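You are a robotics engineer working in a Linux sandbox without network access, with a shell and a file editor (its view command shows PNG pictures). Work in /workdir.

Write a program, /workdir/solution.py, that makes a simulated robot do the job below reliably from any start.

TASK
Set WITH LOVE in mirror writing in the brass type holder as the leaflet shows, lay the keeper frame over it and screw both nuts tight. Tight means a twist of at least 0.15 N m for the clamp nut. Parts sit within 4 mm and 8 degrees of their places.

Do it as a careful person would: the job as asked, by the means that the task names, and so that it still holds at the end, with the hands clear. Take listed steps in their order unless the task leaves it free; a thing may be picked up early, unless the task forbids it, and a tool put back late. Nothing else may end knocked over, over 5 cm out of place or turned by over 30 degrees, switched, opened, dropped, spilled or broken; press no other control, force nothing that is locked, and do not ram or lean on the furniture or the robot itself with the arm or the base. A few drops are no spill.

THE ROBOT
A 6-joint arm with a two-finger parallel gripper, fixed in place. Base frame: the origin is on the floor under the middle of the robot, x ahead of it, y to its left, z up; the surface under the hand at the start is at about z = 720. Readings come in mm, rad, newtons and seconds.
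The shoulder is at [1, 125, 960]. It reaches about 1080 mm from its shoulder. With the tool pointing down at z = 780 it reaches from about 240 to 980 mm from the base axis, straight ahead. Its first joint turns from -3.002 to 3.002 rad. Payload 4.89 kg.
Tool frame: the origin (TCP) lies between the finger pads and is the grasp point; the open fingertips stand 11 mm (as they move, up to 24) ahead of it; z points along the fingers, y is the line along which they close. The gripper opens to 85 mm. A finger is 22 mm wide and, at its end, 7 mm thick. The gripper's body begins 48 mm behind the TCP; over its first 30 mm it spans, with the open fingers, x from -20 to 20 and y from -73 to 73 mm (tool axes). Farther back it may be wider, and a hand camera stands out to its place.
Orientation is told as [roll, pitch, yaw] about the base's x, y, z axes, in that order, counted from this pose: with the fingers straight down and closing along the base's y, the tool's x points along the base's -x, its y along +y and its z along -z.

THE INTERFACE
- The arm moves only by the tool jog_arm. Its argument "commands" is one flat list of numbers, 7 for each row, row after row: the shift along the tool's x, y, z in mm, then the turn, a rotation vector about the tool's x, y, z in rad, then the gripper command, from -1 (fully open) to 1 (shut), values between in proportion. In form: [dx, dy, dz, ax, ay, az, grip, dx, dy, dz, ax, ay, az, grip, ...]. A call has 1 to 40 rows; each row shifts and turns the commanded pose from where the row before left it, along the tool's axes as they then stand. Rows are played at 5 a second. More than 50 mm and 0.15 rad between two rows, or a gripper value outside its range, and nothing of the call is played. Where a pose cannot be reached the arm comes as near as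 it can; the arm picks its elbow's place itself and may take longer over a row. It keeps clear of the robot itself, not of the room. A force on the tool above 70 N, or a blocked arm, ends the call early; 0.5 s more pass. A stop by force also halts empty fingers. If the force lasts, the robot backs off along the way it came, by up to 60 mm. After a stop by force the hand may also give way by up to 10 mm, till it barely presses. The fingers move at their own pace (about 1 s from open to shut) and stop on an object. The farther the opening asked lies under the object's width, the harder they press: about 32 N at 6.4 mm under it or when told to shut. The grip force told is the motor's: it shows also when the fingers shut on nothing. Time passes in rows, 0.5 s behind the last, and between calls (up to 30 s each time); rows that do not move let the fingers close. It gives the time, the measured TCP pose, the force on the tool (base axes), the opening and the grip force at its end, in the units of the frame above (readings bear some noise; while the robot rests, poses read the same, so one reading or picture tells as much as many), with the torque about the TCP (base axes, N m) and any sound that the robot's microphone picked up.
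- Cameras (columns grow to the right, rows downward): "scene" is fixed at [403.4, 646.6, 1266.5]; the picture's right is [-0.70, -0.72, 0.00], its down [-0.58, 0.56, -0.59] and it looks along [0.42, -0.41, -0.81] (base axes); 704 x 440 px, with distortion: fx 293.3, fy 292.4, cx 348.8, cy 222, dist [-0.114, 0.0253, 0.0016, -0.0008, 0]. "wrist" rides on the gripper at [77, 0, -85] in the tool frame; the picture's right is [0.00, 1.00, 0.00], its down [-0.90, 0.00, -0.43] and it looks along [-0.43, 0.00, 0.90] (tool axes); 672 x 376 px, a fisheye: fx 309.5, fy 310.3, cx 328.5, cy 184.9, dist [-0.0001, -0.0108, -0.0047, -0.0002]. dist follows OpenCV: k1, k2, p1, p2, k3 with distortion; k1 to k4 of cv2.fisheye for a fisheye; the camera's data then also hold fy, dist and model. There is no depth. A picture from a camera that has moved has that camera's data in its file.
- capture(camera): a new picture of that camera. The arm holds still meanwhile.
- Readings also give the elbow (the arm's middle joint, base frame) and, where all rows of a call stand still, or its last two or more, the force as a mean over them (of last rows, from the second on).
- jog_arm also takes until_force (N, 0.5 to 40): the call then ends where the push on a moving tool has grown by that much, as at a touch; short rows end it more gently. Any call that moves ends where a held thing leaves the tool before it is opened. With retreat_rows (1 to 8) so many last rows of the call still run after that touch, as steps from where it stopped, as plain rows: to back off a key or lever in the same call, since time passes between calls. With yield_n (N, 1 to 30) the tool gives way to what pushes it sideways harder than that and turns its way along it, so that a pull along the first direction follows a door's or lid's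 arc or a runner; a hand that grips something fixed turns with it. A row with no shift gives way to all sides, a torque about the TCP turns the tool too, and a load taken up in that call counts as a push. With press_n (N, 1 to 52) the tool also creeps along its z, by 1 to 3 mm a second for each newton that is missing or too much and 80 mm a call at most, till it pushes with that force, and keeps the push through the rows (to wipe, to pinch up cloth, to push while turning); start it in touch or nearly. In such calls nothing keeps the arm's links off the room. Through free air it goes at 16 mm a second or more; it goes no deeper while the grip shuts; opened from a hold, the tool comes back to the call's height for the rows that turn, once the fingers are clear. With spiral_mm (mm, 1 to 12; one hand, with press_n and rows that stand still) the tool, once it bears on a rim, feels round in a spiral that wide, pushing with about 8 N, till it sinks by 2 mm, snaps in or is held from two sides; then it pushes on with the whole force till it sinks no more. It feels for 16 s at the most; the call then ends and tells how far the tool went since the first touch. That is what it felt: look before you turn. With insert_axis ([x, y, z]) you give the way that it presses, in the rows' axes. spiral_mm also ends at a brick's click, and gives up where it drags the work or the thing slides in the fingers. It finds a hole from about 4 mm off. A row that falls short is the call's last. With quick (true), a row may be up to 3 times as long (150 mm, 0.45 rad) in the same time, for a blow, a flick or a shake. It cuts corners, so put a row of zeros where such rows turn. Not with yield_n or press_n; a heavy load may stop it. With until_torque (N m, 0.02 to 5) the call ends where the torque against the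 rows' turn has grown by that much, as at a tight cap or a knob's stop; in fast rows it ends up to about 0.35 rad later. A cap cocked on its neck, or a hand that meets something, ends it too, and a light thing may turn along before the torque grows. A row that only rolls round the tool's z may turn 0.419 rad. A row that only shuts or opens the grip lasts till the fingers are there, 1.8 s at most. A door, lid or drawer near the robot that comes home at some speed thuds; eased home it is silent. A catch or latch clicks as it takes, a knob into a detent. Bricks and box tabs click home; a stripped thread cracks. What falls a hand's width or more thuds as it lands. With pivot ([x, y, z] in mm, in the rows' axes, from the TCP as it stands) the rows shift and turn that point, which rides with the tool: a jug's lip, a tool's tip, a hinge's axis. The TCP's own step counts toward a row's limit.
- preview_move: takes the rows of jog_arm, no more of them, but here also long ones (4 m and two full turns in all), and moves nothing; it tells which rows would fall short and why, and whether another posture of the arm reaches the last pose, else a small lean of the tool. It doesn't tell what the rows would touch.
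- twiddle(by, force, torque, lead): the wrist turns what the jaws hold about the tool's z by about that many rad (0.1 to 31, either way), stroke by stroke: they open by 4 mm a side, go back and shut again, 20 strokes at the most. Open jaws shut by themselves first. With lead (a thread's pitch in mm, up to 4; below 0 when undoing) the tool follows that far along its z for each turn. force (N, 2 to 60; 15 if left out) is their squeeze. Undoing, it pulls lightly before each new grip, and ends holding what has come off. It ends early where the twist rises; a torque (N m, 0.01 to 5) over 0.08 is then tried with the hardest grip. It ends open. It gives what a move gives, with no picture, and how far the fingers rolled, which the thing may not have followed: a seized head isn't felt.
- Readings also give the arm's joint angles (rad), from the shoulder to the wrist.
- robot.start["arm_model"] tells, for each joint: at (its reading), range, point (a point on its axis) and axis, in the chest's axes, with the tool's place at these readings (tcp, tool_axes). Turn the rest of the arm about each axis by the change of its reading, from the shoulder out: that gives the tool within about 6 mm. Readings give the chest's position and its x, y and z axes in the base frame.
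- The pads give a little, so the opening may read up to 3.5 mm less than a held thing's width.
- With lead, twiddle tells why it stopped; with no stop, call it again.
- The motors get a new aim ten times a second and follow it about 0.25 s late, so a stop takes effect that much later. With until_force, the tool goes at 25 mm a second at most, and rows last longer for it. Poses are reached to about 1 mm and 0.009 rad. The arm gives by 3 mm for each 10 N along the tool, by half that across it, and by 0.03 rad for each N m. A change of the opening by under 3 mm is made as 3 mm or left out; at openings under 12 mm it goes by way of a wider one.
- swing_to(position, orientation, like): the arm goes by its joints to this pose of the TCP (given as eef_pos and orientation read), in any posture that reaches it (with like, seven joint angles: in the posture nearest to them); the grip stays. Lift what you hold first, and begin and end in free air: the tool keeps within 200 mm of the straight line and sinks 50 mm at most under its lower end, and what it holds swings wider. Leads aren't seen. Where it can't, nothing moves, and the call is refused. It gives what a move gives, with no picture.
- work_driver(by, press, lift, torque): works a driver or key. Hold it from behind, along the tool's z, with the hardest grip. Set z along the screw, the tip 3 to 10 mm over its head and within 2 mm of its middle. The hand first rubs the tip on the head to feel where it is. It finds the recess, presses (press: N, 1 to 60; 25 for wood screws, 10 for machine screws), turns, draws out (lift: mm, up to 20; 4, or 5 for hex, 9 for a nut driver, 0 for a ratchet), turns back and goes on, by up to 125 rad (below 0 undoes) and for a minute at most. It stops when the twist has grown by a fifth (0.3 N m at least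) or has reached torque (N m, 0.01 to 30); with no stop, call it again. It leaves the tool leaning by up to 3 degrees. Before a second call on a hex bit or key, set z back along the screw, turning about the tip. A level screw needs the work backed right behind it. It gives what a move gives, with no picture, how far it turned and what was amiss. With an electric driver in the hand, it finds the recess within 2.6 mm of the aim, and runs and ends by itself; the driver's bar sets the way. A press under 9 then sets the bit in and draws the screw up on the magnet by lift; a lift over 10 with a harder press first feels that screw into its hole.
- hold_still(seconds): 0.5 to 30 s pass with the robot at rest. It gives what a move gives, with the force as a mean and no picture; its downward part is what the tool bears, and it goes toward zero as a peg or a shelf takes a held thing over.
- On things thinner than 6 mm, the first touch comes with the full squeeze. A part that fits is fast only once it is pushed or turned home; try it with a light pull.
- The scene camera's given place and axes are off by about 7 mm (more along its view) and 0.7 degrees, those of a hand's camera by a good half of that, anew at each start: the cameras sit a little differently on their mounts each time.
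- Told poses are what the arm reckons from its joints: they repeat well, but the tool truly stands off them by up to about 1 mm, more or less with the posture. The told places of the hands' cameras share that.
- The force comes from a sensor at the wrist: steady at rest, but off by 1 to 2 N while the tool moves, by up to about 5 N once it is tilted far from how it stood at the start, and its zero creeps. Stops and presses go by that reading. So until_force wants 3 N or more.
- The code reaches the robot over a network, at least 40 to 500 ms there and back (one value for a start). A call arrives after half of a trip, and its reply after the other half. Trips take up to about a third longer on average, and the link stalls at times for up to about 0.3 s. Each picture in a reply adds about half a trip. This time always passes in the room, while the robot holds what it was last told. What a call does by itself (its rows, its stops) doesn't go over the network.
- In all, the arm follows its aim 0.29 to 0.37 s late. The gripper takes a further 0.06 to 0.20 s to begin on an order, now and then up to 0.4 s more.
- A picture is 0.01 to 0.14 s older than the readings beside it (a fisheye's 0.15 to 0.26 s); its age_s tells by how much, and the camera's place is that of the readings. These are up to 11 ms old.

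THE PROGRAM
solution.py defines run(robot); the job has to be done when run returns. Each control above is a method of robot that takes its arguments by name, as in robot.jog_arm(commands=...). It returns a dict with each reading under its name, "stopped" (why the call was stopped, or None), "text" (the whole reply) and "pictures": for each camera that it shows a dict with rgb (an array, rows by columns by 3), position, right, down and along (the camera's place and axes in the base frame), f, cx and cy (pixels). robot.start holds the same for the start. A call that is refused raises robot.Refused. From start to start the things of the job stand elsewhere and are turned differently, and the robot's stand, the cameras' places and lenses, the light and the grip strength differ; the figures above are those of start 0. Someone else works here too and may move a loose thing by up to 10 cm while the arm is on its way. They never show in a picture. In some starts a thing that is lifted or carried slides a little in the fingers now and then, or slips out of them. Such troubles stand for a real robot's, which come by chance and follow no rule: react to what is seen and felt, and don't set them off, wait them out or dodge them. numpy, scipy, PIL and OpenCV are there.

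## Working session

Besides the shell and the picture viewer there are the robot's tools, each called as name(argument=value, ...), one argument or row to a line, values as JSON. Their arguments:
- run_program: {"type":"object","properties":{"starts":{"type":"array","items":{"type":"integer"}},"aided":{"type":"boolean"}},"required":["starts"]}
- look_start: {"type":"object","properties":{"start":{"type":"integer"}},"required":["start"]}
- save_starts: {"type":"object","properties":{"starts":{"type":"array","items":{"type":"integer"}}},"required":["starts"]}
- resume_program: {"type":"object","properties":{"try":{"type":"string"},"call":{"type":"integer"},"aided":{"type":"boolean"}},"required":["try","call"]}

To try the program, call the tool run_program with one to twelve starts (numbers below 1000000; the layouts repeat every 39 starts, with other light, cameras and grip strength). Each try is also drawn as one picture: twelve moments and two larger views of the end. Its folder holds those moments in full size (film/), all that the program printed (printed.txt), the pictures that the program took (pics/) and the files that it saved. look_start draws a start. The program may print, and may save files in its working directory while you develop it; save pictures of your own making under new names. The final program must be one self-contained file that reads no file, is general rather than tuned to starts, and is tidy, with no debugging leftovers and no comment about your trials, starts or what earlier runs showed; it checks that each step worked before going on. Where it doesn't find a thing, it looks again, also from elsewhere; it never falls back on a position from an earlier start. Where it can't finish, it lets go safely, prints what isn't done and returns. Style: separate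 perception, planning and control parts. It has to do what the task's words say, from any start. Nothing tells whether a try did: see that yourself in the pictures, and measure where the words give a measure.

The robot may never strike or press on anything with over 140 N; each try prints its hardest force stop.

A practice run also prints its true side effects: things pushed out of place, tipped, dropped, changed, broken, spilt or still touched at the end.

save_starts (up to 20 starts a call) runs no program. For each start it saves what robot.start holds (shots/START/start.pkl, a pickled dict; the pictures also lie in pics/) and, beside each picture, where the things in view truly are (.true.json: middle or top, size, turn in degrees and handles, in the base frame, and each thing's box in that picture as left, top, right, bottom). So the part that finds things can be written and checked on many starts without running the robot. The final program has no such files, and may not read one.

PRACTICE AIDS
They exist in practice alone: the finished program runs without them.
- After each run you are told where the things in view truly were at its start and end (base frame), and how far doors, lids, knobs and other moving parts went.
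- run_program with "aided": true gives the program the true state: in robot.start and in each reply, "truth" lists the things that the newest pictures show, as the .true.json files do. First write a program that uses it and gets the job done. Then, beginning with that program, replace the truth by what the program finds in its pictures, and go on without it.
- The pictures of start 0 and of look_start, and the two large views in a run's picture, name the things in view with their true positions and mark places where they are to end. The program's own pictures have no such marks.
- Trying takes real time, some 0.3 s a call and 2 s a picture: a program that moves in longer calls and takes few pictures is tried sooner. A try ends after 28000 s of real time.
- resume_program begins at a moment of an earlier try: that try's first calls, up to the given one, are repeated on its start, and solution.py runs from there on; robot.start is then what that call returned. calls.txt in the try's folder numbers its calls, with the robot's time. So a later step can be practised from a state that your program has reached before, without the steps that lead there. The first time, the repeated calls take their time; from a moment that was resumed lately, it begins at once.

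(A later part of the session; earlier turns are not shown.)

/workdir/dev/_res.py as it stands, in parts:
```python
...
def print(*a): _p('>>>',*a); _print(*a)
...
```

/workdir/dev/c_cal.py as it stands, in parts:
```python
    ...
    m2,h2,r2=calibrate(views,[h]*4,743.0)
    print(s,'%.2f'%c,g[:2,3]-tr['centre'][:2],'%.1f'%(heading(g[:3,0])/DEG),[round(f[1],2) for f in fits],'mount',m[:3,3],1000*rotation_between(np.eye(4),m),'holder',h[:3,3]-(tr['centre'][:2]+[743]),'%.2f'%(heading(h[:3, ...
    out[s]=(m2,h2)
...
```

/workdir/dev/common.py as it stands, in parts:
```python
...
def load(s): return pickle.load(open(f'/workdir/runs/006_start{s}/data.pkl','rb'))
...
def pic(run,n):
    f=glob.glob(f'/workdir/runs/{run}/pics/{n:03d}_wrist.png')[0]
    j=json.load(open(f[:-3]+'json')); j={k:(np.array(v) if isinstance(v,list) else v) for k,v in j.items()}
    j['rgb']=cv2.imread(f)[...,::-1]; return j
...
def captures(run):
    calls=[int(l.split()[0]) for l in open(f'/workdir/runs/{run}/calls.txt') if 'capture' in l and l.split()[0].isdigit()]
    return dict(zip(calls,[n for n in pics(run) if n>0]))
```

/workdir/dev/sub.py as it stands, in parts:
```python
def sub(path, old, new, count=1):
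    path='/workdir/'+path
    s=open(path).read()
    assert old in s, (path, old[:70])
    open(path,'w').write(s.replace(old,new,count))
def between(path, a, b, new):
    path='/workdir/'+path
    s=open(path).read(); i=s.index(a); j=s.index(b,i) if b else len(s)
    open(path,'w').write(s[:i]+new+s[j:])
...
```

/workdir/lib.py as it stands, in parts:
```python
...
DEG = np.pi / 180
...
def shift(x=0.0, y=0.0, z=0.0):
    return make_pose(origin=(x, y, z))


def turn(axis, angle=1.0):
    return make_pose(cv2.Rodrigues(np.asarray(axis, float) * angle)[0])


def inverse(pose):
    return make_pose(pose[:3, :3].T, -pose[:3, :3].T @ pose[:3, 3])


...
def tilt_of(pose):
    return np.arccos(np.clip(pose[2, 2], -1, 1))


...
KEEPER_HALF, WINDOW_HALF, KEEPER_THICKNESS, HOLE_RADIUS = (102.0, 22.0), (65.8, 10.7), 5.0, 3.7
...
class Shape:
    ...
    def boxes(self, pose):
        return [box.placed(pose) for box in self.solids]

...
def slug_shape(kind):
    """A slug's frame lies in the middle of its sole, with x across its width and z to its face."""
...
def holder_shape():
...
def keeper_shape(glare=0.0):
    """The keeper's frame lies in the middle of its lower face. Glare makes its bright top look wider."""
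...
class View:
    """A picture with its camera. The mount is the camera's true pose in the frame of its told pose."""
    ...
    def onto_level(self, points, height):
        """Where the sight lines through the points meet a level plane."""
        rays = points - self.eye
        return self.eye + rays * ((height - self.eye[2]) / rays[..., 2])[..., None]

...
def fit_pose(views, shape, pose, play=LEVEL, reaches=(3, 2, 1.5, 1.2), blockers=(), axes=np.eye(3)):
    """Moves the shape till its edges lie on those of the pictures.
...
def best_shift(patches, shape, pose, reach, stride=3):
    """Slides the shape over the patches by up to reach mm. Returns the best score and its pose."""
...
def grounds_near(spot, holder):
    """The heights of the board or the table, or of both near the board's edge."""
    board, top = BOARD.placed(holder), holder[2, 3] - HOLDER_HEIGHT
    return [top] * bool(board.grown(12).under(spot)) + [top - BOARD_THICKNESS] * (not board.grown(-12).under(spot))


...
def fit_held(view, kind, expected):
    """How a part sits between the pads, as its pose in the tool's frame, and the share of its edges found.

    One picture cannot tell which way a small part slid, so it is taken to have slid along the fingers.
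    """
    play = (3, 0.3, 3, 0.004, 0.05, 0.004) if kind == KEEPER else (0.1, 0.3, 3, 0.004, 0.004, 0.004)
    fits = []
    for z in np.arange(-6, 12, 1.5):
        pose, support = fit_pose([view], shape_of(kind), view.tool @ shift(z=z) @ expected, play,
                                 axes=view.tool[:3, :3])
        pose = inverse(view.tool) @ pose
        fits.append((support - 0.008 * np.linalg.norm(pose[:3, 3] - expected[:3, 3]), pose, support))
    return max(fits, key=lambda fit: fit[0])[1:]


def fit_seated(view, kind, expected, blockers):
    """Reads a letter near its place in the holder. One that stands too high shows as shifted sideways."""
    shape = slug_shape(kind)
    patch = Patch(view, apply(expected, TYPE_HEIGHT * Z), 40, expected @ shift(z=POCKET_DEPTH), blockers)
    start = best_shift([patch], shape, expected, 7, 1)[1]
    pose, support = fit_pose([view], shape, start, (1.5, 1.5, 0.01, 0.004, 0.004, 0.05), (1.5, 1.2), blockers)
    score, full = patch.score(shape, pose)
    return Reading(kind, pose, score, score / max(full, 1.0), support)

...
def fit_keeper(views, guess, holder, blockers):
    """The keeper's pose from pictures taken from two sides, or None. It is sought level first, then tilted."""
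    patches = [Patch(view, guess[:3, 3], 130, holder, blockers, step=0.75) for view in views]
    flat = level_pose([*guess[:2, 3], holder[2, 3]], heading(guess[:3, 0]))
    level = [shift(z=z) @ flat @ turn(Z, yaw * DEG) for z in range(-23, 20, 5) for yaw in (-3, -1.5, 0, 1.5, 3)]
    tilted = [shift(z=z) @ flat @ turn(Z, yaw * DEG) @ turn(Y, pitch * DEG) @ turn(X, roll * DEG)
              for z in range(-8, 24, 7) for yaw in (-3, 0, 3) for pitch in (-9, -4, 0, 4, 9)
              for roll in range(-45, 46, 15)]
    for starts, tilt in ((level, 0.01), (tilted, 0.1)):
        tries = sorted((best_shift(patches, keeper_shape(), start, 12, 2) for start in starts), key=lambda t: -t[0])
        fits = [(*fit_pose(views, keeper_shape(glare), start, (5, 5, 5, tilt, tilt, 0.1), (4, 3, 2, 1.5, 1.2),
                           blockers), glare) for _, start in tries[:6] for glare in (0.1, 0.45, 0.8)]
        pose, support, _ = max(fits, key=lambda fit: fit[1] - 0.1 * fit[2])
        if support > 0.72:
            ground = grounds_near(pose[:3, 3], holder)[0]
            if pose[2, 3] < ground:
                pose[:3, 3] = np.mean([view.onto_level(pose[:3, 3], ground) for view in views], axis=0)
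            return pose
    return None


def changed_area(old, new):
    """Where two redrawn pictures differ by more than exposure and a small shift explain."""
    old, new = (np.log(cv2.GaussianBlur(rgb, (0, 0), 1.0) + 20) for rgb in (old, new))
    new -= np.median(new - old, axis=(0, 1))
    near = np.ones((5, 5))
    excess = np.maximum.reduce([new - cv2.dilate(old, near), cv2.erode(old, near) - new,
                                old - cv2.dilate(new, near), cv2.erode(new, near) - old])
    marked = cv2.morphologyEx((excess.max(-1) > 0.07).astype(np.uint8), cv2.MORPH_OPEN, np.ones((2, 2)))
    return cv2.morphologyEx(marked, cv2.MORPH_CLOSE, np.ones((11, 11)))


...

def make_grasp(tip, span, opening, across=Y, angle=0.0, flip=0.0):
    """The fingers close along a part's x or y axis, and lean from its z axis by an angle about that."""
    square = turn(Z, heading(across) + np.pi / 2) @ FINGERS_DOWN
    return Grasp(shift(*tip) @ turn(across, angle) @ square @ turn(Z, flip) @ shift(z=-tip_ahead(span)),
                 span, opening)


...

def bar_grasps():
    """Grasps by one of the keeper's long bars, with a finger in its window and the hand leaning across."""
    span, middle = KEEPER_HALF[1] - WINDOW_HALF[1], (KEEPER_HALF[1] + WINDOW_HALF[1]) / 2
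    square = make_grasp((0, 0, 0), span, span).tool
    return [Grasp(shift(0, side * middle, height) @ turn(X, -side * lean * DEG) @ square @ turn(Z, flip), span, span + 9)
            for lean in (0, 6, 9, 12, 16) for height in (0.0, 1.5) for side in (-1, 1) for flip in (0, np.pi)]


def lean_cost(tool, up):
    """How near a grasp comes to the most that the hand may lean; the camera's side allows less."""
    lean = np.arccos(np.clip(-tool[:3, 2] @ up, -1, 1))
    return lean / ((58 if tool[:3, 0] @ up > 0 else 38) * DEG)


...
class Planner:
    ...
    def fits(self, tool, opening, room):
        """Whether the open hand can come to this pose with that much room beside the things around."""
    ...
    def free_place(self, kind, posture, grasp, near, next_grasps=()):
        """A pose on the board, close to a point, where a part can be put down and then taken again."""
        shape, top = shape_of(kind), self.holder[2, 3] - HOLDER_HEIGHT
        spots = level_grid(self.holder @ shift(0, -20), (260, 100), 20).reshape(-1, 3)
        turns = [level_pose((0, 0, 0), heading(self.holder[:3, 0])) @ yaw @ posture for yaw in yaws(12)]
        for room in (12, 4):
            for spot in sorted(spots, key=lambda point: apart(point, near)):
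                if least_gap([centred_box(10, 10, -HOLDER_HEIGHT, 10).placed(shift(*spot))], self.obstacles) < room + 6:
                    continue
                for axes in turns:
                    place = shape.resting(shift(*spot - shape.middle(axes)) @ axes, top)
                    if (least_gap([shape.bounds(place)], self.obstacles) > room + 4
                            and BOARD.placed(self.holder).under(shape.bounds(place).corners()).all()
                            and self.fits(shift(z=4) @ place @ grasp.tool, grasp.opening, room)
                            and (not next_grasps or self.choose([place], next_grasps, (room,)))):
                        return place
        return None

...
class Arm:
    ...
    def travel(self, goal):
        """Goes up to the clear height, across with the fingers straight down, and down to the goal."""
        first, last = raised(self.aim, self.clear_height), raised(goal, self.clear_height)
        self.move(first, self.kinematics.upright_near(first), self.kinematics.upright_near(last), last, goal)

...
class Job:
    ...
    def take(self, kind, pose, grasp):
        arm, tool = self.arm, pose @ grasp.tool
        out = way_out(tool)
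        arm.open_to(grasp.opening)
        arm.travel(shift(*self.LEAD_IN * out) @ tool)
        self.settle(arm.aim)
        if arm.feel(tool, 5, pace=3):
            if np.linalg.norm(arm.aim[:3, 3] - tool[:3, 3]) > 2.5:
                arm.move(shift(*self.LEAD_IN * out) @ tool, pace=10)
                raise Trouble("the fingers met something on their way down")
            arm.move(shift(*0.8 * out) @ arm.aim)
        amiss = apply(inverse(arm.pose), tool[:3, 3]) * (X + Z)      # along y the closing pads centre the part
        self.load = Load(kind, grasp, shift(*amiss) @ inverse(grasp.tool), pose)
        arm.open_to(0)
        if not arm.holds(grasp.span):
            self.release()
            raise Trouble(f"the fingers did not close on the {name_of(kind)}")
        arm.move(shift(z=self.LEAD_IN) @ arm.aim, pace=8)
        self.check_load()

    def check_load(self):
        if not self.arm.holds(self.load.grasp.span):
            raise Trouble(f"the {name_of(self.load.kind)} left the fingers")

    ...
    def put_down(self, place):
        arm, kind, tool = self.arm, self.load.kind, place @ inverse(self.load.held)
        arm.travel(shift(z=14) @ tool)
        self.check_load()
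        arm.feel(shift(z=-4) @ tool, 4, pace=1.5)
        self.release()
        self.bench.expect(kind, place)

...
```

```bash
cd /workdir; cat src/dz_bench.py src/f_control.py; cat dev/b_drop.py dev/drops.py dev/t_log.py dev/mk_resume.py dev/sub.py build.py
```

```text
# ======================================================================================
# Perception: looking round the bench and keeping track of what is on it
# ======================================================================================

@dataclass(eq=False)
class Thing:
    """Something small on the bench. One that was examined and has no reading was a false alarm."""
    spot: np.ndarray
    reading: Reading = None
    examined: bool = False

    @property
    def sure(self):
        return self.reading is not None and self.reading.sure


class Bench:
    """Takes the hand's camera where it is needed, and knows what it showed."""
    CLOSE, WIDE, HIGH = 165.0, 250.0, 420.0

    def __init__(self, arm):
        self.arm, self.mount = arm, np.eye(4)
        self.holder = self.keeper = None
        self.things, self.last_seen = [], {}
        self.spares = {}        # for each letter that the line does not need, the pose in which it was first seen
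        self.line = []          # the slugs that are set, as kind and pose in the holder's frame
        self.nuts = {}          # for each side of the holder whose stud bears a nut, that nut's pose
        self.records = {}       # for each stage of the work, the first pictures of the holder

    def picture(self):
        return View(self.arm.picture(), self.mount, self.arm.opening)

    def viewpoint(self, target, yaw, distance):
        """The tool's pose for a look at a target: upright, or for a far one leaning out and drawn in."""
        upright = turn(Z, yaw) @ FINGERS_DOWN @ shift(*-distance * CAMERA_ON_TOOL[:3, 2] - CAMERA_ON_TOOL[:3, 3])
        for lean, inward in ((0, 0), (6, 0), (12, 0), (14, 30), (14, 70), (14, 120)):
            pose = drawn_in(shift(*target) @ turn(unit(np.cross(target, Z)), lean * DEG) @ upright, inward)
            if self.arm.kinematics.reaches(pose) and (self.holder is None or least_gap(
                    [box.placed(pose) for box in hand_boxes(FULL_OPENING)], [LEAFLET.placed(self.holder)]) > 15):
                return pose
        return None

    def look(self, target, bearing, distance):
        """A picture of a target. At a bearing of 0 degrees the camera faces the leaflet."""
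        ahead = heading(target if self.holder is None else self.holder[:3, 1])
        for aside in (0, 20, -20, 45, -45):
            pose = self.viewpoint(target, ahead + (bearing + aside) * DEG, distance)
            if pose is not None:
                self.arm.travel(pose)
                return self.picture()
        raise Trouble("the camera cannot be brought there")

    def point(self, x, y, z=-6.0):
        return apply(self.holder, [x, y, z])

    # ---- the holder

    def find_holder(self, start):
        """Finds the holder roughly: where the first pictures suggest it, or else by sweeping the table."""
        level = TABLE_HEIGHT + BOARD_THICKNESS + HOLDER_HEIGHT
        views = [View(picture, opening=FULL_OPENING if name == "wrist" else None)
                 for name, picture in start["pictures"].items()]
        sightings = sorted((sight_holder(view, (400, 300, level), 700, 6) for view in views), key=lambda s: -s[0])
        sweep = [apply(turn(Z, angle * DEG), (reach, 0, level)) for reach in (720, 480) for angle in (30, 65, 0, -35, -70)]
        self.arm.clear_height = level + 300
        for spot in [pose[:3, 3] for _, pose in sightings if pose is not None] + sweep:
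            try:
                view = self.look(spot, 0, self.HIGH)
            except Trouble:
                continue
            contrast, guess = sight_holder(view, spot, 330, 3)
            if contrast > 0.05:
                holder, support = fit_holder(view, guess, 44)
                if support > 0.5:
                    self.holder = level_pose([*view.onto_level(holder[:3, 3], level)[:2], level], heading(holder[:3, 0]))
                    return
        raise Trouble("the type holder is not to be seen")

    def gauge_holder(self):
        """Measures the holder, and with it the camera's mount. Returns the pictures that were used."""
        views = [self.look(self.point(x, 0, 0), bearing, 190)
                 for x, bearing in ((0, 0), (55, -90), (-55, -90), (55, 90), (-55, 90), (60, 0), (-60, 0))]
        for reach in (20, 4):
            fits = [(view, *fit_holder(view, self.holder, reach)) for view in views]
            middle = np.median([pose[:3, 3] for _, pose, _ in fits], axis=0)
            good = [(view, pose) for view, pose, support in fits if support > 0.45 and apart(pose[:3, 3], middle) < 14]
            if len(good) < 4:
                raise Trouble("the type holder cannot be measured")
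            self.mount, self.holder = calibrate(*zip(*good), self.holder[2, 3])
            for view in views:
                view.remount(self.mount)
        return [view for view, _ in good]

    def pin_height(self, views, height):
        self.mount, self.holder = calibrate(views, [self.holder] * len(views), height)

    def line_boxes(self, leave_out=None):
        return [box for kind, pose in self.line if kind != leave_out
                for box in slug_shape(kind).boxes(self.holder @ pose)]

    def refit_holder(self, view):
        pose, support = fit_pose([view], holder_shape(), self.holder, (2, 2, 0.01, 0.001, 0.001, 0.02),
                                 blockers=[box.grown(1) for box in self.line_boxes()])
        if support > 0.5:
            self.holder = level_pose(pose[:3, 3], heading(pose[:3, 0]))

    def last_is_seated(self):
        """Looks at the line's end. The plain spacer does not show against the holder; the next letter proves it."""
        kind, place = self.line[-1]
        view = self.look(self.point(place[0, 3], 0, 5), 0, self.CLOSE)
        self.refit_holder(view)
        if kind == SPACER:
            return True
        blockers = holder_shape().boxes(self.holder) + [box.grown(-0.2) for box in self.line_boxes(kind)]
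        reading = fit_seated(view, kind, self.holder @ place, blockers)
        x, y, _ = (inverse(self.holder @ place) @ reading.pose)[:3, 3]
        return reading.quality > 0.25 and abs(x) < 2.5 and abs(y) < 1.7

    def stray(self):
        """The middle of something that has come to lie on the holder since the work reached this stage, or None."""
        views = [self.look(self.point(x, 0, 0), 0, 210) for x in (-60, 60)]
        first = self.records.setdefault((len(self.line), self.keeper_is_on(), *self.nuts), views)
        if first is views:
            return None
        solids = holder_shape().boxes(self.holder) + self.mounted_boxes()
        zone = HOLDER_BODY.widened(12).placed(self.holder)
        return next(filter(zone.under, newcomers(first, views, self.holder, solids)), None)

    # ---- the keeper

    def keeper_is_on(self):
        seat = inverse(self.holder) @ self.keeper
        return bool(np.hypot(*seat[:2, 3]) < 3 and seat[2, 3] < 3 and tilt_of(seat) < 1.7 * DEG)

    def find_keeper(self):
        """Finds the keeper where it was last seen, or else anywhere on and round the board."""
        blockers = holder_shape().boxes(self.holder) + self.line_boxes()
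        guess = self.holder @ KEEPER_REST if self.keeper is None else self.keeper
        for x, y in ((0, 110), (110, 90), (-110, 90), (0, -80), (200, -60), (-200, -60), (0, 110)):
            views = [self.look(guess[:3, 3], bearing, 200) for bearing in (-35, 35)]
            pose = fit_keeper(views, guess, self.holder, blockers)
            if pose is not None:
                self.keeper = pose if pose[:3, 0] @ self.holder[:3, 0] > 0 else pose @ turn(Z, np.pi)
                return self.keeper
            centre = self.point(x, y, 0)
            guess = sight_keeper(self.look(centre, 0, 320), centre, self.holder, blockers)
        raise Trouble("the keeper frame is not to be seen")

    # ---- slugs and nuts

    def nut_height(self, side):
        """Looks at a stud. Returns how high over the holder the nut on it stands, or None if it is bare."""
        spot = self.point(side * STUD_X, 0, STUD_HEIGHT)
        views = [self.look(spot, bearing, self.CLOSE) for bearing in (-70, 70)]
        examiner = Examiner(views, spot, self.holder, self.line_boxes())
        reading = best_reading([examiner.judge(NUT, self.holder @ shift(side * STUD_X, 0, z), SLIDING)
                                for z in np.arange(KEEPER_THICKNESS, STUD_HEIGHT + 1, 2.5)])
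        self.nuts.pop(side, None)
        if reading.quality < 0 or apart(reading.middle, spot) > 3:
            return None
        self.nuts[side] = reading.pose
        return reading.pose[2, 3] - self.holder[2, 3]

    def mounted_boxes(self):
        """The set type and the nuts on the studs."""
        return self.line_boxes() + [nut_shape().bounds(pose) for pose in self.nuts.values()]

    def blockers(self):
        keeper = [] if self.keeper is None else [keeper_shape().bounds(self.keeper)]
        return holder_shape().boxes(self.holder)[:4] + self.mounted_boxes() + keeper

    def obstacles(self, leave_out=None):
        boxes = [box.placed(self.holder) for box in FIXTURES + [HOLDER_BODY] + holder_shape().solids[4:]]
        boxes += self.mounted_boxes()
        if self.keeper is not None and leave_out != KEEPER:
            boxes.append(centred_box(*KEEPER_HALF, -20, KEEPER_THICKNESS).placed(self.keeper))
        for thing in self.things:
            if thing is not leave_out and thing.reading:
                boxes.append(shape_of(thing.reading.kind).bounds(thing.reading.pose))
            elif thing is not leave_out and not thing.examined:
                boxes.append(centred_box(15, 15, -17, 14).placed(shift(*thing.spot)))
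        return boxes

    def blobs(self, view):
        hidden = [box.placed(self.holder).grown(2) for box in [HOLDER_BODY] + CORNER_BLOCKS + KEEPER_BARS]
        hidden += [box.grown(4) for box in self.blockers()[4:]]
        return [spot for spot in small_things(view, self.holder, hidden)
                if WORK_AREA.placed(self.holder).under(spot) and view.slant(spot) < 46 * DEG]

    def notice(self, views):
        """Takes note of the blobs in some pictures that belong to nothing known."""
        sightings = [(view.slant(spot), spot) for view in views for spot in self.blobs(view)]
        for _, spot in sorted(sightings, key=lambda sighting: sighting[0]):
            if all(apart(spot, thing.spot) > (25 if thing.reading else 17) for thing in self.things):
                self.things.append(Thing(spot))

    def expect(self, kind, pose):
        """Takes note of where a part was left."""
        spot = np.append(shape_of(kind).middle(pose)[:2], self.point(0, 0)[2])
        if kind == KEEPER:
            self.keeper = pose
        else:
            self.things.append(Thing(spot))
            self.last_seen[kind] = spot

    def loose_letters(self):
        return [kind for kind in WIDTH if kind not in dict(self.line)]

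    def record(self, thing, reading):
        """Gives a thing its reading, and forgets what that shows to be doubles or outdated."""
        thing.reading = reading if reading.quality > 0.17 and reading.support > 0.33 else None
        if thing.reading:
            thing.spot = np.append(reading.middle[:2], thing.spot[2])
        if thing.sure or thing.reading and thing.examined:
            self.things = [other for other in self.things if other is thing or apart(other.spot, thing.spot) > 18]
            self.last_seen[reading.kind] = thing.spot
        if thing.sure and reading.kind in set(WIDTH) - set(LINE):
            self.spares.setdefault(reading.kind, reading.pose)

    def survey(self, targets, bearing=0):
        """Looks over part of the bench afresh and reads what it can of the things there."""
        views = [self.look(target, bearing, self.WIDE) for target in targets]
        self.things = [thing for thing in self.things if thing.reading or not thing.examined]
        self.notice(views)
        for thing in list(self.things):
            showing = sorted((view for view in views if view.shows_round(thing.spot, 18)),
                             key=lambda view: np.linalg.norm(view.eye - thing.spot))[:2]
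            if showing and thing in self.things and not thing.reading:
                examiner = Examiner(showing, thing.spot, self.holder, self.blockers())
                self.record(thing, best_reading(examiner.upright(self.loose_letters())))

    def examine(self, thing):
        """Takes a close look at a thing, and if it is no plain upright part, a second from all round."""
        letters = self.loose_letters()
        views = [self.look(thing.spot, bearing, self.CLOSE) for bearing in (-45, 45)]
        reading = best_reading(Examiner(views, thing.spot, self.holder, self.blockers()).upright(letters))
        if not reading.sure:
            views += [self.look(thing.spot, bearing, self.CLOSE) for bearing in (120, -120)]
            near = [spot for view in views for spot in self.blobs(view) if apart(spot, thing.spot) < 20]
            thing.spot = np.median(near, axis=0) if near else thing.spot
            elsewhere = [other.reading.kind for other in self.things if other.sure and other is not thing]
            examiner = Examiner(views, thing.spot, self.holder, self.blockers())
            reading = best_reading(examiner.upright(letters)
                                   + examiner.tipped([kind for kind in letters if kind not in elsewhere]))
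        thing.examined = True
        self.record(thing, reading)
        self.notice(views[:2])

    def clear_up_doubts(self):
        for _ in range(24):
            doubtful = [thing for thing in self.things if not thing.examined and not thing.sure]
            if doubtful:
                self.examine(min(doubtful, key=lambda thing: apart(thing.spot, self.arm.pose[:3, 3])))

    def may_be(self, thing, kind):
        """Of a slug that lies, the letter is hidden and only the width tells what it may be."""
        reading = thing.reading
        return reading is not None and (reading.kind == kind or NUT not in (kind, reading.kind)
                                        and not reading.face_up and abs(WIDTH[reading.kind] - WIDTH[kind]) <= 2)

    def find(self, kind, near):
        """Finds a loose part and measures it afresh. The search widens till it is found."""
        last = self.last_seen.get(kind, self.point(0, -60))
        round_last = [last + offset for offset in 70 * np.array([self.holder[:3, 0], -self.holder[:3, 0]])]
        searches = [([], 0), (round_last, 0), (self.row(-90), 0), (self.row(-210) + self.row(50), 0),
                    (self.row(-150) + self.row(20), 60), (self.row(-150) + self.row(20), -60)]
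        for targets, bearing in searches:
            if targets:
                self.survey(targets, bearing)
            self.clear_up_doubts()
            candidates = [thing for thing in self.things if self.may_be(thing, kind)]
            for thing in sorted(candidates, key=lambda t: (t.reading.kind != kind, apart(t.spot, near))):
                self.examine(thing)
                if self.may_be(thing, kind):
                    return thing
        raise Trouble(f"the {name_of(kind)} is not to be seen")

    def row(self, y):
        return [self.point(x, y) for x in (-280, -140, 0, 140, 280)]


# ======================================================================================
# Control: the arm, its grip and its sense of touch
# ======================================================================================

class Arm:
    """Moves the tool by poses in the base frame. The aim is the pose that was commanded last."""
    ROW_SHIFT, ROW_TURN, CALL_ROWS = 45.0, 0.14, 40
    SLACK = np.array([0.65] * 3 + [0.0055] * 3)

    def __init__(self, robot):
        self.robot, self.grip, self.rest_moment = robot, -1.0, np.zeros(3)
        self.kinematics = Kinematics(robot.start)
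        self._read(robot.start)
        self.aim = self.pose
        self.clear_height = self.pose[2, 3]

    def _read(self, reply):
        self.pose = make_pose(Rotation.from_euler("xyz", reply["orientation"]).as_matrix(),
                              reply["eef_pos"]) @ FINGERS_DOWN
        self.moment = np.array(reply["moment"], float) - self.rest_moment
        self.opening, self.squeeze = reply["grip_width"], reply["gripper_force"]

    def _rows(self, way, pace):
        rows, here = [], self.aim
        for goal in way:
            travel, twist = goal[:3, 3] - here[:3, 3], rotation_between(here, goal)
            count = int(np.ceil(max(np.linalg.norm(travel) / pace, np.linalg.norm(twist) / self.ROW_TURN) - 1e-6))
            for _ in range(count):
                rows.append([*(travel @ here[:3, :3] / count), *(twist / count), self.grip])
                here = shift(*travel / count) @ here @ turn(twist / count)
        return rows

    def _still(self, count):
        return [[0, 0, 0, 0, 0, 0, self.grip]] * count

    def _play(self, rows, **options):
        """Plays rows. Returns why they were stopped, or None."""
        for first in range(0, len(rows), self.CALL_ROWS):
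            batch = rows[first:first + self.CALL_ROWS]
            try:
                reply = self.robot.jog_arm(commands=[float(v) for row in batch for v in row], **options)
            except self.robot.Refused as refusal:
                raise Trouble(f"a move was refused ({refusal})")
            self._read(reply)
            if reply["stopped"]:
                self.aim = self.pose
                return reply["stopped"]
            for row in batch:
                self.aim = self.aim @ shift(*row[:3]) @ turn(row[3:6])
        return None

    def picture(self):
        return self.robot.capture(camera="wrist")["pictures"]["wrist"]

    def move(self, *way, pace=ROW_SHIFT):
        """Goes through free air, by way of the given poses."""
        route = [step for start, goal in zip([self.aim, *way], way) for step in self.kinematics.route(start, goal)]
        stopped = self._play(self._rows(route, pace) + self._still(1))
        if stopped or np.linalg.norm(self.pose[:3, 3] - way[-1][:3, 3]) > 6:
            self.aim = self.pose
            raise Trouble(f"a move was cut short ({stopped or 'out of reach'})")

    def travel(self, goal):
        """Goes up to the clear height, across with the fingers straight down, and down to the goal."""
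        first, last = raised(self.aim, self.clear_height), raised(goal, self.clear_height)
        self.move(first, self.kinematics.upright_near(first), self.kinematics.upright_near(last), last, goal)

    def settle(self, goal, axes, slack=1.0):
        """Moves to a pose and corrects what the reading still shows amiss along and about the axes."""
        self.move(goal, pace=12)
        for _ in range(3):
            miss = np.concatenate([(self.pose[:3, 3] - goal[:3, 3]) @ axes,
                                   goal[:3, :3] @ rotation_between(goal, self.pose) @ axes])
            miss *= np.abs(miss) > slack * self.SLACK
            if not miss.any():
                return
            self.aim = nudged(goal, miss, axes)
            self.move(goal)

    def feel(self, goal, force, pace=2.0):
        """Goes toward a pose till it meets something. Returns whether it did."""
        start, way = self.aim, unit(goal[:3, 3] - self.aim[:3, 3])
        met = bool(self._play(self._rows([goal], pace), until_force=force))
        if met:
            self.aim = shift(*way * (way @ (self.pose[:3, 3] - start[:3, 3]))) @ start
        return met

    def open_to(self, opening):
        self.grip = float(np.clip(1 - 2 * opening / FULL_OPENING, -1, 1))
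        self._play(self._still(1))

    @property
    def squeezes(self):
        return self.grip > 0.9

    def holds(self, span):
        return self.squeezes and span - 3.5 < self.opening < span + 1.8

    def tare(self):
        self._play(self._still(3))
        self.rest_moment, self.moment = self.rest_moment + self.moment, np.zeros(3)

    def roll(self, angle, until_torque=None):
        """Turns the tool about its own axis. Returns whether the torque stopped it."""
        count = int(np.ceil(abs(angle) / (0.2 if until_torque else 0.4)))
        options = {"until_torque": until_torque} if until_torque else {}
        return bool(self._play([[0, 0, 0, 0, 0, angle / count, self.grip]] * count, **options))
_SEED=1
_DROPS={'O':[(0,1.5,22),(-10.5,9,36)],'V':[(30,4,36),(-3,-4,30)],'E':[(-80,-12,36),(1,2,22)],KEEPER:[(1.5,2,24),(12,22,40),(11,45,44)],NUT:[(3,2,26),(20,5,40),(140,40,42),(-120,60,42)]}
def body(job):
    job.bench.line=job.bench.line[:6]
    Job.tighten_nut=lambda s,side,h:(s.arm.open_to(26),0.3)[1]
    st=job.steps()[1:]
    def nut(side):
        job.arm.open_to(FULL_OPENING)
        if job.bench.nut_height(side) is None: job.start_nut(side)
        if job.bench.nut_height(side) is None: raise Trouble('not on')
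    st[3]=('nut1',lambda:nut(1),8); st[4]=('nut2',lambda:nut(-1),8)
    job.steps=lambda:st
    job.run()
# dev only: lets go of the load at chosen places, to exercise the recovery
_rng=np.random.default_rng(_SEED)
_lo=Job.lower_onto
def _drop(self,seat,*a):
    kind=self.load.kind; arm=self.arm
    todo=_DROPS.get(kind,[])
    if todo:
        x,y,z=todo.pop(0)
        base=seat if abs(x)<10 and abs(y)<10 else make_pose(seat[:3,:3],self.bench.holder[:3,3])
        p=base.copy(); p[:3,3]+=self.bench.holder[:3,:3]@[x,y,0]; p[2,3]=self.bench.holder[2,3]+z
        p=p@turn(X,_rng.normal()*0.05)@turn(Y,_rng.normal()*0.05*(kind!=KEEPER))
        self.carry(p)
        g=1-2*(self.load.grasp.span+16)/85
        arm.grip=g; arm._play(arm._still(4)); arm.open_to(0)
        self.robot.capture(camera='scene')
        c=shape_of(kind).middle(p)
        T=[t for t in _S['truth'].values() if t['name']==(name_of(kind).lower()+(' slug' if kind not in (NUT,KEEPER) else ''))]
        _p('DROP',repr(kind),_loc(c),'->',[(_loc(np.array(t['centre'])),t.get('tilt'),t.get('yaw')) for t in T])
        raise Trouble('dropped on purpose')
    return _lo(self,seat,*a)
Job.lower_onto=_drop
# ---- dev logging
import time as _time, pickle as _pickle, traceback as _tb
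np.set_printoptions(precision=1,suppress=True,linewidth=200)
_S={'n':0,'t':0,'truth':{},'log':[]}
def _loc(p):
    h=_S['job'].bench.holder
    return apply(inverse(h),p) if h is not None else p
def _wrap(cls,name,after=None,before=None):
    f=getattr(cls,name)
    def g(self,*a,**k):
        if before: before(self,*a,**k)
        r=f(self,*a,**k)
        if after: after(self,r,*a,**k)
        return r
    setattr(cls,name,g)
def _rd(r):
    return 'none' if r is None else '%r at %s yaw %.0f T%.0f q%.2f s%.2f l%.2f'%(r.kind,_loc(r.middle),heading((inverse(_S['job'].bench.holder)@r.pose)[:3,0])/DEG,tilt_of(r.pose)/DEG,r.quality,r.support,r.lead)
_S['lines']=[]
def _p(*a): _S['lines'].append(' '.join(map(str,('[%d %.0fs]'%(_S['n'],_S['t']),*a))))
_print=print
def print(*a): _p('>>>',*a); _print(*a)
_wrap(Bench,'examine',lambda s,r,t:_p('  examine',_loc(t.spot)[:2],_rd(t.reading)))
_wrap(Bench,'survey',lambda s,r,*a,**k:_p('  survey',' | '.join('%s(%.0f,%.0f)%s'%(t.reading.kind if t.reading else '?',*_loc(t.spot)[:2],'' if not t.reading else '%.2f'%t.reading.quality) for t in s.things)))
_wrap(Bench,'find_holder',lambda s,r,*a:_p('holder rough',s.holder[:3,3],'%.1f'%(heading(s.holder[:3,0])/DEG)))
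_wrap(Bench,'pin_height',lambda s,r,*a:_p('holder',s.holder[:3,3],'%.2f'%(heading(s.holder[:3,0])/DEG),'mount',s.mount[:3,3],1000*rotation_between(np.eye(4),s.mount)),lambda s,v,h:_p('seen z %.1f felt %.1f'%(s.holder[2,3],h)))
_wrap(Bench,'find_keeper',lambda s,r:_p('keeper',_loc(r[:3,3]),'%.1f'%(heading((inverse(s.holder)@r)[:3,0])/DEG)))
_wrap(Arm,'feel',lambda s,r,g,*a,**k:_p('    feel',r,_loc(s.pose[:3,3]),'left %.1f'%np.linalg.norm(s.pose[:3,3]-g[:3,3]),'w %.1f'%s.opening))
_wrap(Job,'take',lambda s,r,*a:_p('  took w %.1f F %.0f'%(s.arm.opening,s.arm.squeeze)),lambda s,k,p,g:_p('  take',repr(k),'lean %.0f'%(180-tilt_of(p@g.tool)/DEG),'open',g.opening,'span',g.span))
_wrap(Job,'put_down',None,lambda s,p:_p('  put',_loc(p[:3,3]),'T%.0f'%(tilt_of(p)/DEG)))
def _tr(view,kind,exp):
    c=shape_of(kind).middle(view.tool@exp)
    T=[t for t in _S.get('all',[]) if np.linalg.norm(np.array(t['centre'])-c)<16 and 'holder' not in t['name']]
    return ['TRUE',(np.array(T[0]['centre'])-c)@view.tool[:3,:3],T[0]['tilt']] if T else ''
_fh=fit_held
def fit_held(view,shape,exp):
    r=_fh(view,shape,exp); _p('    held d',r[0][:3,3]-exp[:3,3],'rot',rotation_between(exp,r[0])/DEG,'sup %.2f'%r[1],_tr(view,shape,exp)); _note('held',view,exp=exp,fit=r[0],kind=_S['job'].load.kind); return r
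def _note(tag,view,**k):
    b=_S['job'].bench
    _S['log'].append(dict(tag=tag,n=_S['n'],pic=dict(view.lens,rgb=view.rgb.astype(np.uint8)),mount=b.mount,holder=b.holder,opening=_S['job'].arm.opening,line=list(b.line),truth=dict(_S['truth']),**k))
_fs=fit_seated
def fit_seated(view,kind,exp,bl):
    r=_fs(view,kind,exp,bl); _p('    seated',repr(kind),(inverse(exp)@r.pose)[:2,3],'q%.2f s%.2f'%(r.quality,r.support)); _note('line',view); return r
_fk=fit_keeper
def fit_keeper(*a):
    r=_fk(*a); _p('    keeperfit',*(['none'] if r is None else [_loc(r[:3,3]),'T%.1f'%(tilt_of(r)/DEG)])); return r
_nc=newcomers
def newcomers(*a):
    r=_nc(*a); _p('  newcomers',[_loc(x) for x in r]); return r
_wrap(Job,'lift_off',None,lambda s,t:_p('  lift_off',_loc(t[:3,3]),'%.0f'%(heading((inverse(s.bench.holder)@t)[:3,1])/DEG)))
_wrap(Job,'final_twist',lambda s,r:_p('  twist %.3f, F %.0f'%(r,s.arm.squeeze),_loc(s.arm.pose[:3,3])))
_wrap(Job,'push_clear',lambda s,r,a,b:_p('  pushed',_loc(a[:3,3]),_loc(b[:3,3])))
_br=best_reading
def best_reading(rs):
    _S['last']=r=_br(rs); return r
_wrap(Bench,'nut_height',lambda s,r,side:_p('  stud',side,r,_rd(_S['last'])))
class _R:
    def __init__(s,r): s.r=r; s.start=r.start; s.Refused=r.Refused
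    def __getattr__(s,n):
        f=getattr(s.r,n)
        def g(**k):
            o=f(**k); _S['n']+=1; _S['t']=o.get('t',_S['t'])
            if 'short' in o['text'] or 'near as' in o['text']: _p('TEXT',o['text'][:600].replace('\n',' | '))
            _S['text']=o['text']
            if o.get('stopped') and 'until_force' not in k and 'until_torque' not in k: _p('STOP',o['stopped'])
            for line in o['text'].splitlines():
                if 'sound' in line.lower(): _p('SOUND',line)
            t=o.get('truth')
            if t:
                _S['all']=(t['things'] if isinstance(t,dict) else t)
                for x in (t['things'] if isinstance(t,dict) else t): _S['truth'][x['name']]=x
            return o
        return g
def run(robot):
    t0=_time.process_time()
    _S['job']=job=Job(_R(robot))
    try: job.run()
    except Exception: print(_tb.format_exc())
    _p('cpu %.0f'%(_time.process_time()-t0))
    open('full.txt','w').write('\n'.join(_S['lines']))
    _pickle.dump(_S['log'],open('log.pkl','wb'))
"""usage: mk_resume.py RUN BODYFILE : writes dev/_res.py = logging wrapper + state of RUN + body (def body(job))"""
import sys,pickle,re
sys.path.insert(0,'/workdir')
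import numpy as np
run,body=sys.argv[1:3]
start=int(run.split('start')[1])
st=pickle.load(open(f'/workdir/shots/{start}/start.pkl','rb'))
L=pickle.load(open(f'/workdir/runs/{run}/log.pkl','rb'))[-1]
def ls(a): return np.round(np.array(a,float),6).tolist()
src=open('/workdir/dev/t_log.py').read()
src+=f'''
_MODEL={ {k:(ls(v)) for k,v in st['arm_model'].items()} }
_HOLDER=np.array({ls(L['holder'])}); _MOUNT=np.array({ls(L['mount'])})
_LINE=[(k,np.array(p)) for k,p in {[(k,ls(p)) for k,p in L['line']]}]
def run(robot):
    t0=_time.process_time()
    r=_R(robot); st=dict(robot.start)
    if 'eef_pos' not in st: st.update(robot.hold_still(seconds=0.5))
    st['arm_model']=_MODEL; r.start=st
    _S['job']=job=Job(r)
    job.bench.holder,job.bench.mount,job.bench.line=_HOLDER,_MOUNT,_LINE
    job.arm.clear_height=_HOLDER[2,3]+68
    try: body(job)
    except Exception: print(_tb.format_exc())
    _p('cpu %.0f'%(_time.process_time()-t0))
    open('full.txt','w').write('\\n'.join(_S['lines']))
    _pickle.dump(_S['log'],open('log.pkl','wb'))
'''+open(body).read()
open('/workdir/dev/_res.py','w').write(src)
import os; os.system('cd /workdir && python3 build.py dev/_res.py')
def sub(path, old, new, count=1):
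    path='/workdir/'+path
    s=open(path).read()
    assert old in s, (path, old[:70])
    open(path,'w').write(s.replace(old,new,count))
def between(path, a, b, new):
    path='/workdir/'+path
    s=open(path).read(); i=s.index(a); j=s.index(b,i) if b else len(s)
    open(path,'w').write(s[:i]+new+s[j:])
K,V,D,B,E,F,G,T=['src/b_kit.py','src/c_vision.py','src/d_find.py','src/dz_bench.py','src/e_plan.py','src/f_control.py','src/g_job.py','dev/t_log.py']
import glob,sys
parts=sorted(glob.glob('/workdir/src/*.py'))
src=''.join(open(p).read() for p in parts).rstrip()+'\n'
open('/workdir/lib.py','w').write(src)
if len(sys.argv)>1:
    extra='' if sys.argv[1]=='-' else '\n\n'+open(sys.argv[1]).read()
    open('/workdir/solution.py','w').write(src+extra)
```

```bash
cd /workdir/dev; cat > _e.py <<'EOF'
from sub import *
between(E,'@dataclass\nclass Grasp','def make_grasp','''@dataclass
class Grasp:
    tool: np.ndarray            # the tool's pose in the part's frame
    span: float                 # the part's width between the pads
    opening: float              # how far the fingers open to come and go
    squared: np.ndarray = None  # the tool's pose in that frame once the pads have squared the part
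    worth: float = 0.0

    def __post_init__(self):
        self.squared = self.tool if self.squared is None else self.squared


''')
between(E,'def bar_grasps','def lean_cost','''def bar_grasps():
    """Grasps by one of the keeper's long bars, with a finger in its window and the hand leaning across."""
    span, middle = KEEPER_HALF[1] - WINDOW_HALF[1], (KEEPER_HALF[1] + WINDOW_HALF[1]) / 2
    grasps = []
    for lean, x, height, side, flip in product((0, 6, 9, -8, 12, 16, -16, 23, -23, 30, -30), (0, 30, -30),
                                               (0.0, 1.5), (-1, 1), (0, np.pi)):
        tips, tool = shift(x, side * middle, height), make_grasp((0, 0, 0), span, span, flip=flip).tool
        grasps.append(Grasp(tips @ turn(X, -side * lean * DEG) @ tool, span,
                            span + (9 if abs(lean) < 20 else 6), tips @ tool))
    return grasps


''')
sub(E,'self.fits(shift(z=4) @ place @ grasp.tool, grasp.opening, room)','self.fits(shift(z=4) @ place @ grasp.squared, grasp.opening, room)')
sub(G,'shift(*amiss) @ inverse(grasp.tool), pose)','shift(*amiss) @ inverse(grasp.squared), pose)')
sub(G,'arm.travel(shift(z=14) @ tool)\n        self.check_load()','arm.travel(shift(z=self.LEAD_IN) @ tool)\n        self.check_load()')
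between(D,'    for starts, tilt in ((level, 0.01), (tilted, 0.1)):','def changed_area','''    fits = []
    for starts, tilt, enough in ((level, 0.01, 0.85), (tilted, 0.1, 0.72)):
        tries = sorted((best_shift(patches, keeper_shape(), start, 12, 2) for start in starts), key=lambda t: -t[0])
        for (_, start), glare in product(tries[:6], (0.1, 0.45, 0.8)):
            pose, support = fit_pose(views, keeper_shape(glare), start, (5, 5, 5, tilt, tilt, 0.1),
                                     (4, 3, 2, 1.5, 1.2), blockers)
            fits.append((support - 0.1 * glare - 0.3 * tilt, pose, support))
        _, pose, support = max(fits, key=lambda fit: fit[0])
        if support > enough:
            ground = grounds_near(pose[:3, 3], holder)[0]
            if pose[2, 3] < ground:
                pose[:3, 3] = np.mean([view.onto_level(pose[:3, 3], ground) for view in views], axis=0)
            return pose
    return None


''')
EOF
python3 _e.py; cd ..; python3 build.py; cat dev/c_keep.py; cat dev/common.py; cat dev/c_reach.py | head -40
```

```text
from common import *
import re
def fk(views, guess, holder, blockers, glare):
    patches = [Patch(view, guess[:3, 3], 130, holder, blockers, step=0.75) for view in views]
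    tries = [best_shift(patches, keeper_shape(), shift(z=z) @ guess @ turn(Z, yaw * DEG), 12, 2)
             for z in (-20, -15, -10, -5, 0, 5) for yaw in (-3, -1.5, 0, 1.5, 3)]
    out=[]
    for g in glare:
        fits = [fit_pose(views, keeper_shape(g), start, (5, 5, 5, 0.01, 0.01, 0.1), (4, 3, 2, 1.5, 1.2), blockers)
            for _, start in sorted(tries, key=lambda found: -found[0])[:4]]
        out.append(max(fits, key=lambda fit: fit[1]))
    return out
for d in sorted(glob.glob('/workdir/runs/025*')+glob.glob('/workdir/runs/023*')):
    r=d.split('/')[-1]
    try: L=pickle.load(open(d+'/log.pkl','rb')); M=L[-1]['mount']; H=L[-1]['holder']
    except Exception: continue
    C=captures(r); cs=sorted(C)
    for l in [l for l in open(d+'/full.txt') if 'keeperfit' in l][:9]:
        n=int(l[1:].split()[0]); p=np.array(re.search(r'keeperfit \[(.*?)\]',l).group(1).split(),float)
        i=cs.index(n); V=[View(pic(r,C[c]),M,85) for c in cs[i-1:i+1]]
        on=np.abs(p[:2]).max()<5
        line=[x for x in L if x['n']<n][-1]['line'] if [x for x in L if x['n']<n] else []
        bl=holder_shape().boxes(H)+[b for k,q in line for b in slug_shape(k).boxes(H@q)]
        print(r,n,' | '.join('%s T%.1f %.2f'%(np.round((inverse(H)@q)[:3,3],1),tilt_of(q)/DEG,s) for q,s in fk(V,H@shift(*p),H,bl,(-0.3,0,0.4,0.8))))
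import sys,pickle,time,glob,json
sys.path.insert(0,'/workdir')
from lib import *
np.set_printoptions(precision=2,suppress=True,linewidth=200)
STARTS=[5,6,12,13,18,19,21,23,32,33,34,35]
def load(s): return pickle.load(open(f'/workdir/runs/006_start{s}/data.pkl','rb'))
def kind_of(name):
    return ' ' if name=='spacer slug' else name.split()[1].upper() if 'slug' in name else None
def draw(view,items,centre=None,half=60,scale=4):
    """items: (shape,pose,colour)"""
    im=np.clip(view.rgb[...,::-1],0,255).astype(np.uint8)
    o=np.zeros(2)
    if centre is not None:
        c=np.round(view.project(np.array([centre],float))[0]).astype(int)
        im=cv2.getRectSubPix(im,(2*half+1,2*half+1),(float(np.clip(c[0],-999,999)),float(np.clip(c[1],-999,999)))); o=c-half
    im=cv2.resize(im,None,fx=scale,fy=scale,interpolation=cv2.INTER_CUBIC)
    for shape,pose,col in items:
        rows=shape.visible(shape.edges,pose,view.eye)
        P=apply(pose,rows[:,:3]); P=P[view.shows(P)]
        for p in (view.project(P)-o+.5)*scale-.5:
            cv2.circle(im,(int(p[0]*4),int(p[1]*4)),4,col,-1,cv2.LINE_AA,2)
    return im
def montage(ims,cols,out='/workdir/v.png'):
    H=max(i.shape[0] for i in ims);W=max(i.shape[1] for i in ims)
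    M=np.zeros(((len(ims)+cols-1)//cols*H,cols*W,3),np.uint8)
    for k,i in enumerate(ims): M[k//cols*H:k//cols*H+i.shape[0],k%cols*W:k%cols*W+i.shape[1]]=i
    cv2.imwrite(out,M)
def label(im,text):
    cv2.putText(im,text,(3,14),0,0.45,(0,0,0),3); cv2.putText(im,text,(3,14),0,0.45,(255,255,255),1); return im
def pic(run,n):
    f=glob.glob(f'/workdir/runs/{run}/pics/{n:03d}_wrist.png')[0]
    j=json.load(open(f[:-3]+'json')); j={k:(np.array(v) if isinstance(v,list) else v) for k,v in j.items()}
    j['rgb']=cv2.imread(f)[...,::-1]; return j
def pics(run): return sorted(int(f.split('/')[-1].split('_')[0]) for f in glob.glob(f'/workdir/runs/{run}/pics/*_wrist.png'))
def mount_of(t,r): return make_pose(turn(np.array(r)/1000)[:3,:3],t)
def captures(run):
    calls=[int(l.split()[0]) for l in open(f'/workdir/runs/{run}/calls.txt') if 'capture' in l and l.split()[0].isdigit()]
    return dict(zip(calls,[n for n in pics(run) if n>0]))
from common import *
import json
def truth(s):
    out={}
    for f in glob.glob(f'/workdir/shots/{s}/pics/*.true.json'):
        j=json.load(open(f)); T=j['things'] if isinstance(j,dict) else j
        for t in T: out.setdefault(t['name'],t)
    return out
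def holder_of(s):
    T=truth(s)
    if 'type holder' in T: c=T['type holder']; return level_pose([*c['centre'][:2],743],c['yaw']*DEG)
    c=T['keeper frame']; return level_pose([*c['centre'][:2],743],c['yaw']*DEG)@shift(0,-110)
if __name__=='__main__':
  for s in list(range(39))+[44,83,122]:
    st=pickle.load(open(f'/workdir/shots/{s}/start.pkl','rb')); K=Kinematics(st); H=holder_of(s)
    def top(x,y):
        z=0
        while z<300 and K.solve(H@shift(x,y,z+5)@FINGERS_DOWN,0.02) is not None: z+=5
        return z
    print(s,'chest',np.round(K.chest[:3,3]),'H',np.round(H[:2,3]),'keeper',top(0,110),'nuts',top(190,70),top(-190,70),'studs',top(86,0),top(-86,0),'corners',top(290,-140),top(-290,-140),top(290,160))
```

```bash
cd /workdir/dev; cat > c_keep.py <<'EOF'
from common import *
import re, lib
from multiprocessing import Pool
def job(d):
    r=d.split('/')[-1]; out=[]
    try: L=pickle.load(open(d+'/log.pkl','rb')); M=L[-1]['mount']; H=L[-1]['holder']
    except Exception: return out
    C=captures(r); cs=sorted(C)
    for l in [l for l in open(d+'/full.txt') if 'keeperfit' in l and 'none' not in l][:5]:
        n=int(l[1:].split()[0]); p=np.array(re.search(r'keeperfit \[(.*?)\]',l).group(1).split(),float)
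        if n not in cs: continue
        i=cs.index(n); V=[View(pic(r,C[c]),M,85) for c in cs[i-1:i+1]]
        line=[x for x in L if x['n']<n][-1]['line'] if [x for x in L if x['n']<n] else []
        bl=holder_shape().boxes(H)+[b for k,q in line for b in slug_shape(k).boxes(H@q)]
        sup=[]; f0=lib.fit_pose
        def fp(*a,**k):
            x=f0(*a,**k); sup.append(x[1]); return x
        lib.fit_pose=fp
        t=time.time(); q=lib.fit_keeper(V,H@shift(*p),H,bl); lib.fit_pose=f0
        out.append((r,n,p,None if q is None else (np.round((inverse(H)@q)[:3,3],1),'T%.1f'%(tilt_of(q)/DEG)),'%.2f %.2f'%(max(sup[:18]),max(sup[18:],default=0)),'%.0fs'%(time.time()-t)))
    return out
if __name__=='__main__':
    for o in Pool(4).map(job,sorted(glob.glob('/workdir/runs/025*')+glob.glob('/workdir/runs/023*')+glob.glob('/workdir/runs/02[7-9]*'))):
        for x in o: print(*x)
EOF
nproc; timeout 550 python3 c_keep.py
```

```text
2
023_start13 25 [  0.2 110.2  -4.1] (array([ -0.1, 110. ,  -4.1]), 'T0.1') 0.99 0.00 2s
023_start13 299 [ -0.2 110.   -4. ] (array([ -0.2, 110. ,  -4. ]), 'T0.1') 0.99 0.00 3s
023_start13 306 [ -0.3 109.9  -4. ] (array([ -0.3, 109.9,  -4. ]), 'T0.1') 1.00 0.00 2s
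023_start13 313 [ -0.3 110.   -3.9] (array([ -0.3, 110. ,  -3.9]), 'T0.1') 0.98 0.00 2s
023_start13 320 [ -0.4 110.   -4.1] (array([ -0.4, 110. ,  -4.1]), 'T0.1') 0.99 0.00 2s
023_start18 25 [ -0.2 110.5  -4.2] (array([ -0.2, 110.5,  -4.4]), 'T0.1') 0.87 0.00 2s
023_start18 326 [ -0.  109.8  -3.9] (array([ -0. , 109.9,  -4.5]), 'T0.4') 1.00 0.00 3s
023_start18 349 [-0.2  0.2  0.2] (array([-0.3,  0.3, -0. ]), 'T0.4') 0.98 0.00 2s
023_start21 25 [ -0. 110.  -4.] (array([ -0.6, 110. ,  -4. ]), 'T0.1') 1.00 0.00 2s
023_start21 315 [ -0.4 109.9  -3.9] (array([ -0.4, 109.9,  -3.9]), 'T0.1') 1.00 0.00 3s
023_start21 334 [-0.2 -0.1  0.8] (array([-0.2,  0. ,  0.4]), 'T0.2') 0.99 0.00 2s
023_start6 25 [ -0.1 109.9  -3.8] (array([ -0.7, 110.4,  -4. ]), 'T0.1') 1.00 0.00 2s
023_start6 280 [ -0.7 110.3  -3.9] (array([ -0.7, 110.4,  -3.9]), 'T0.1') 1.00 0.00 3s
023_start6 299 [0.7 0.4 0.4] (array([0.6, 0.5, 0.1]), 'T0.2') 0.99 0.00 2s
025_start13 25 [  0.  110.2  -3.9] (array([ -0.8, 110.4,  -3.9]), 'T0.2') 1.00 0.00 1s
025_start13 332 [ -0.9 110.4  -3.9] (array([ -0.9, 110.4,  -4. ]), 'T0.2') 1.00 0.00 2s
025_start13 353 [ 0.2 -0.3  0.4] (array([ 0.2, -0.2,  0.1]), 'T0.4') 0.98 0.00 2s
025_start23 25 [  0.3 110.3  -4.2] (array([ -0.3, 110.3,  -4.3]), 'T0.1') 0.99 0.00 1s
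025_start23 405 [ -0.4 110.2  -4.2] (array([ -0.3, 110.3,  -4.3]), 'T0.2') 0.99 0.00 2s
025_start23 423 [0.4 0.4 0.3] (array([ 0.4,  0.5, -0. ]), 'T0.1') 0.99 0.00 2s
025_start32 25 [ -0.  110.2  -3.8] (array([ -0.7, 109.7,  -4.1]), 'T0.1') 0.96 0.00 1s
025_start32 435 [ -0.8 109.6  -3.9] (array([ -0.8, 109.6,  -3.9]), 'T0.0') 1.00 0.00 2s
025_start32 453 [0.4 0.8 0.3] (array([ 0.4,  0.9, -0.2]), 'T0.4') 0.98 0.00 2s
025_start33 25 [  0.2 110.1  -4. ] (array([ -0.4, 110.1,  -4. ]), 'T0.2') 0.98 0.00 1s
025_start33 437 [ -0.4 110.2  -3.6] (array([ -0.4, 110.2,  -3.7]), 'T0.2') 1.00 0.00 2s
025_start33 457 [ 0.6 -0.1  0.5] (array([ 0.6, -0. ,  0.1]), 'T0.4') 0.99 0.00 2s
025_start5 25 [  0.3 111.3  -5.7] (array([  1.2, 112.5,  -8.4]), 'T0.9') 0.93 0.00 1s
025_start5 31 [  0.3 111.5  -5.6] (array([  1. , 110.4,  -4.7]), 'T0.6') 0.93 0.00 1s
025_start5 37 [ -1.5 108.1  -0.1] (array([  1.3, 110.1,  -4.3]), 'T0.6') 0.93 0.00 1s
025_start5 43 [  0.2 111.6  -5.3] (array([  0.9, 110.2,  -4.4]), 'T0.7') 0.94 0.00 1s
025_start5 343 [  1.3 110.5  -5.4] (array([  1.3, 110.4,  -5.5]), 'T0.4') 0.93 0.00 1s
025_start8 25 [  0.1 110.1  -3.6] (array([ -0.3, 110. ,  -3.6]), 'T0.2') 1.00 0.00 1s
025_start8 271 [ -0.4 109.9  -3.7] (array([ -0.5, 109.9,  -3.8]), 'T0.2') 1.00 0.00 1s
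025_start8 286 [  0.  -99.6 -13.7] (array([  0. , -99.9, -13. ]), 'T0.1') 1.00 0.00 1s
025_start8 305 [0.7 0.5 0.6] (array([0.7, 0.6, 0.3]), 'T0.2') 0.99 0.00 1s
```

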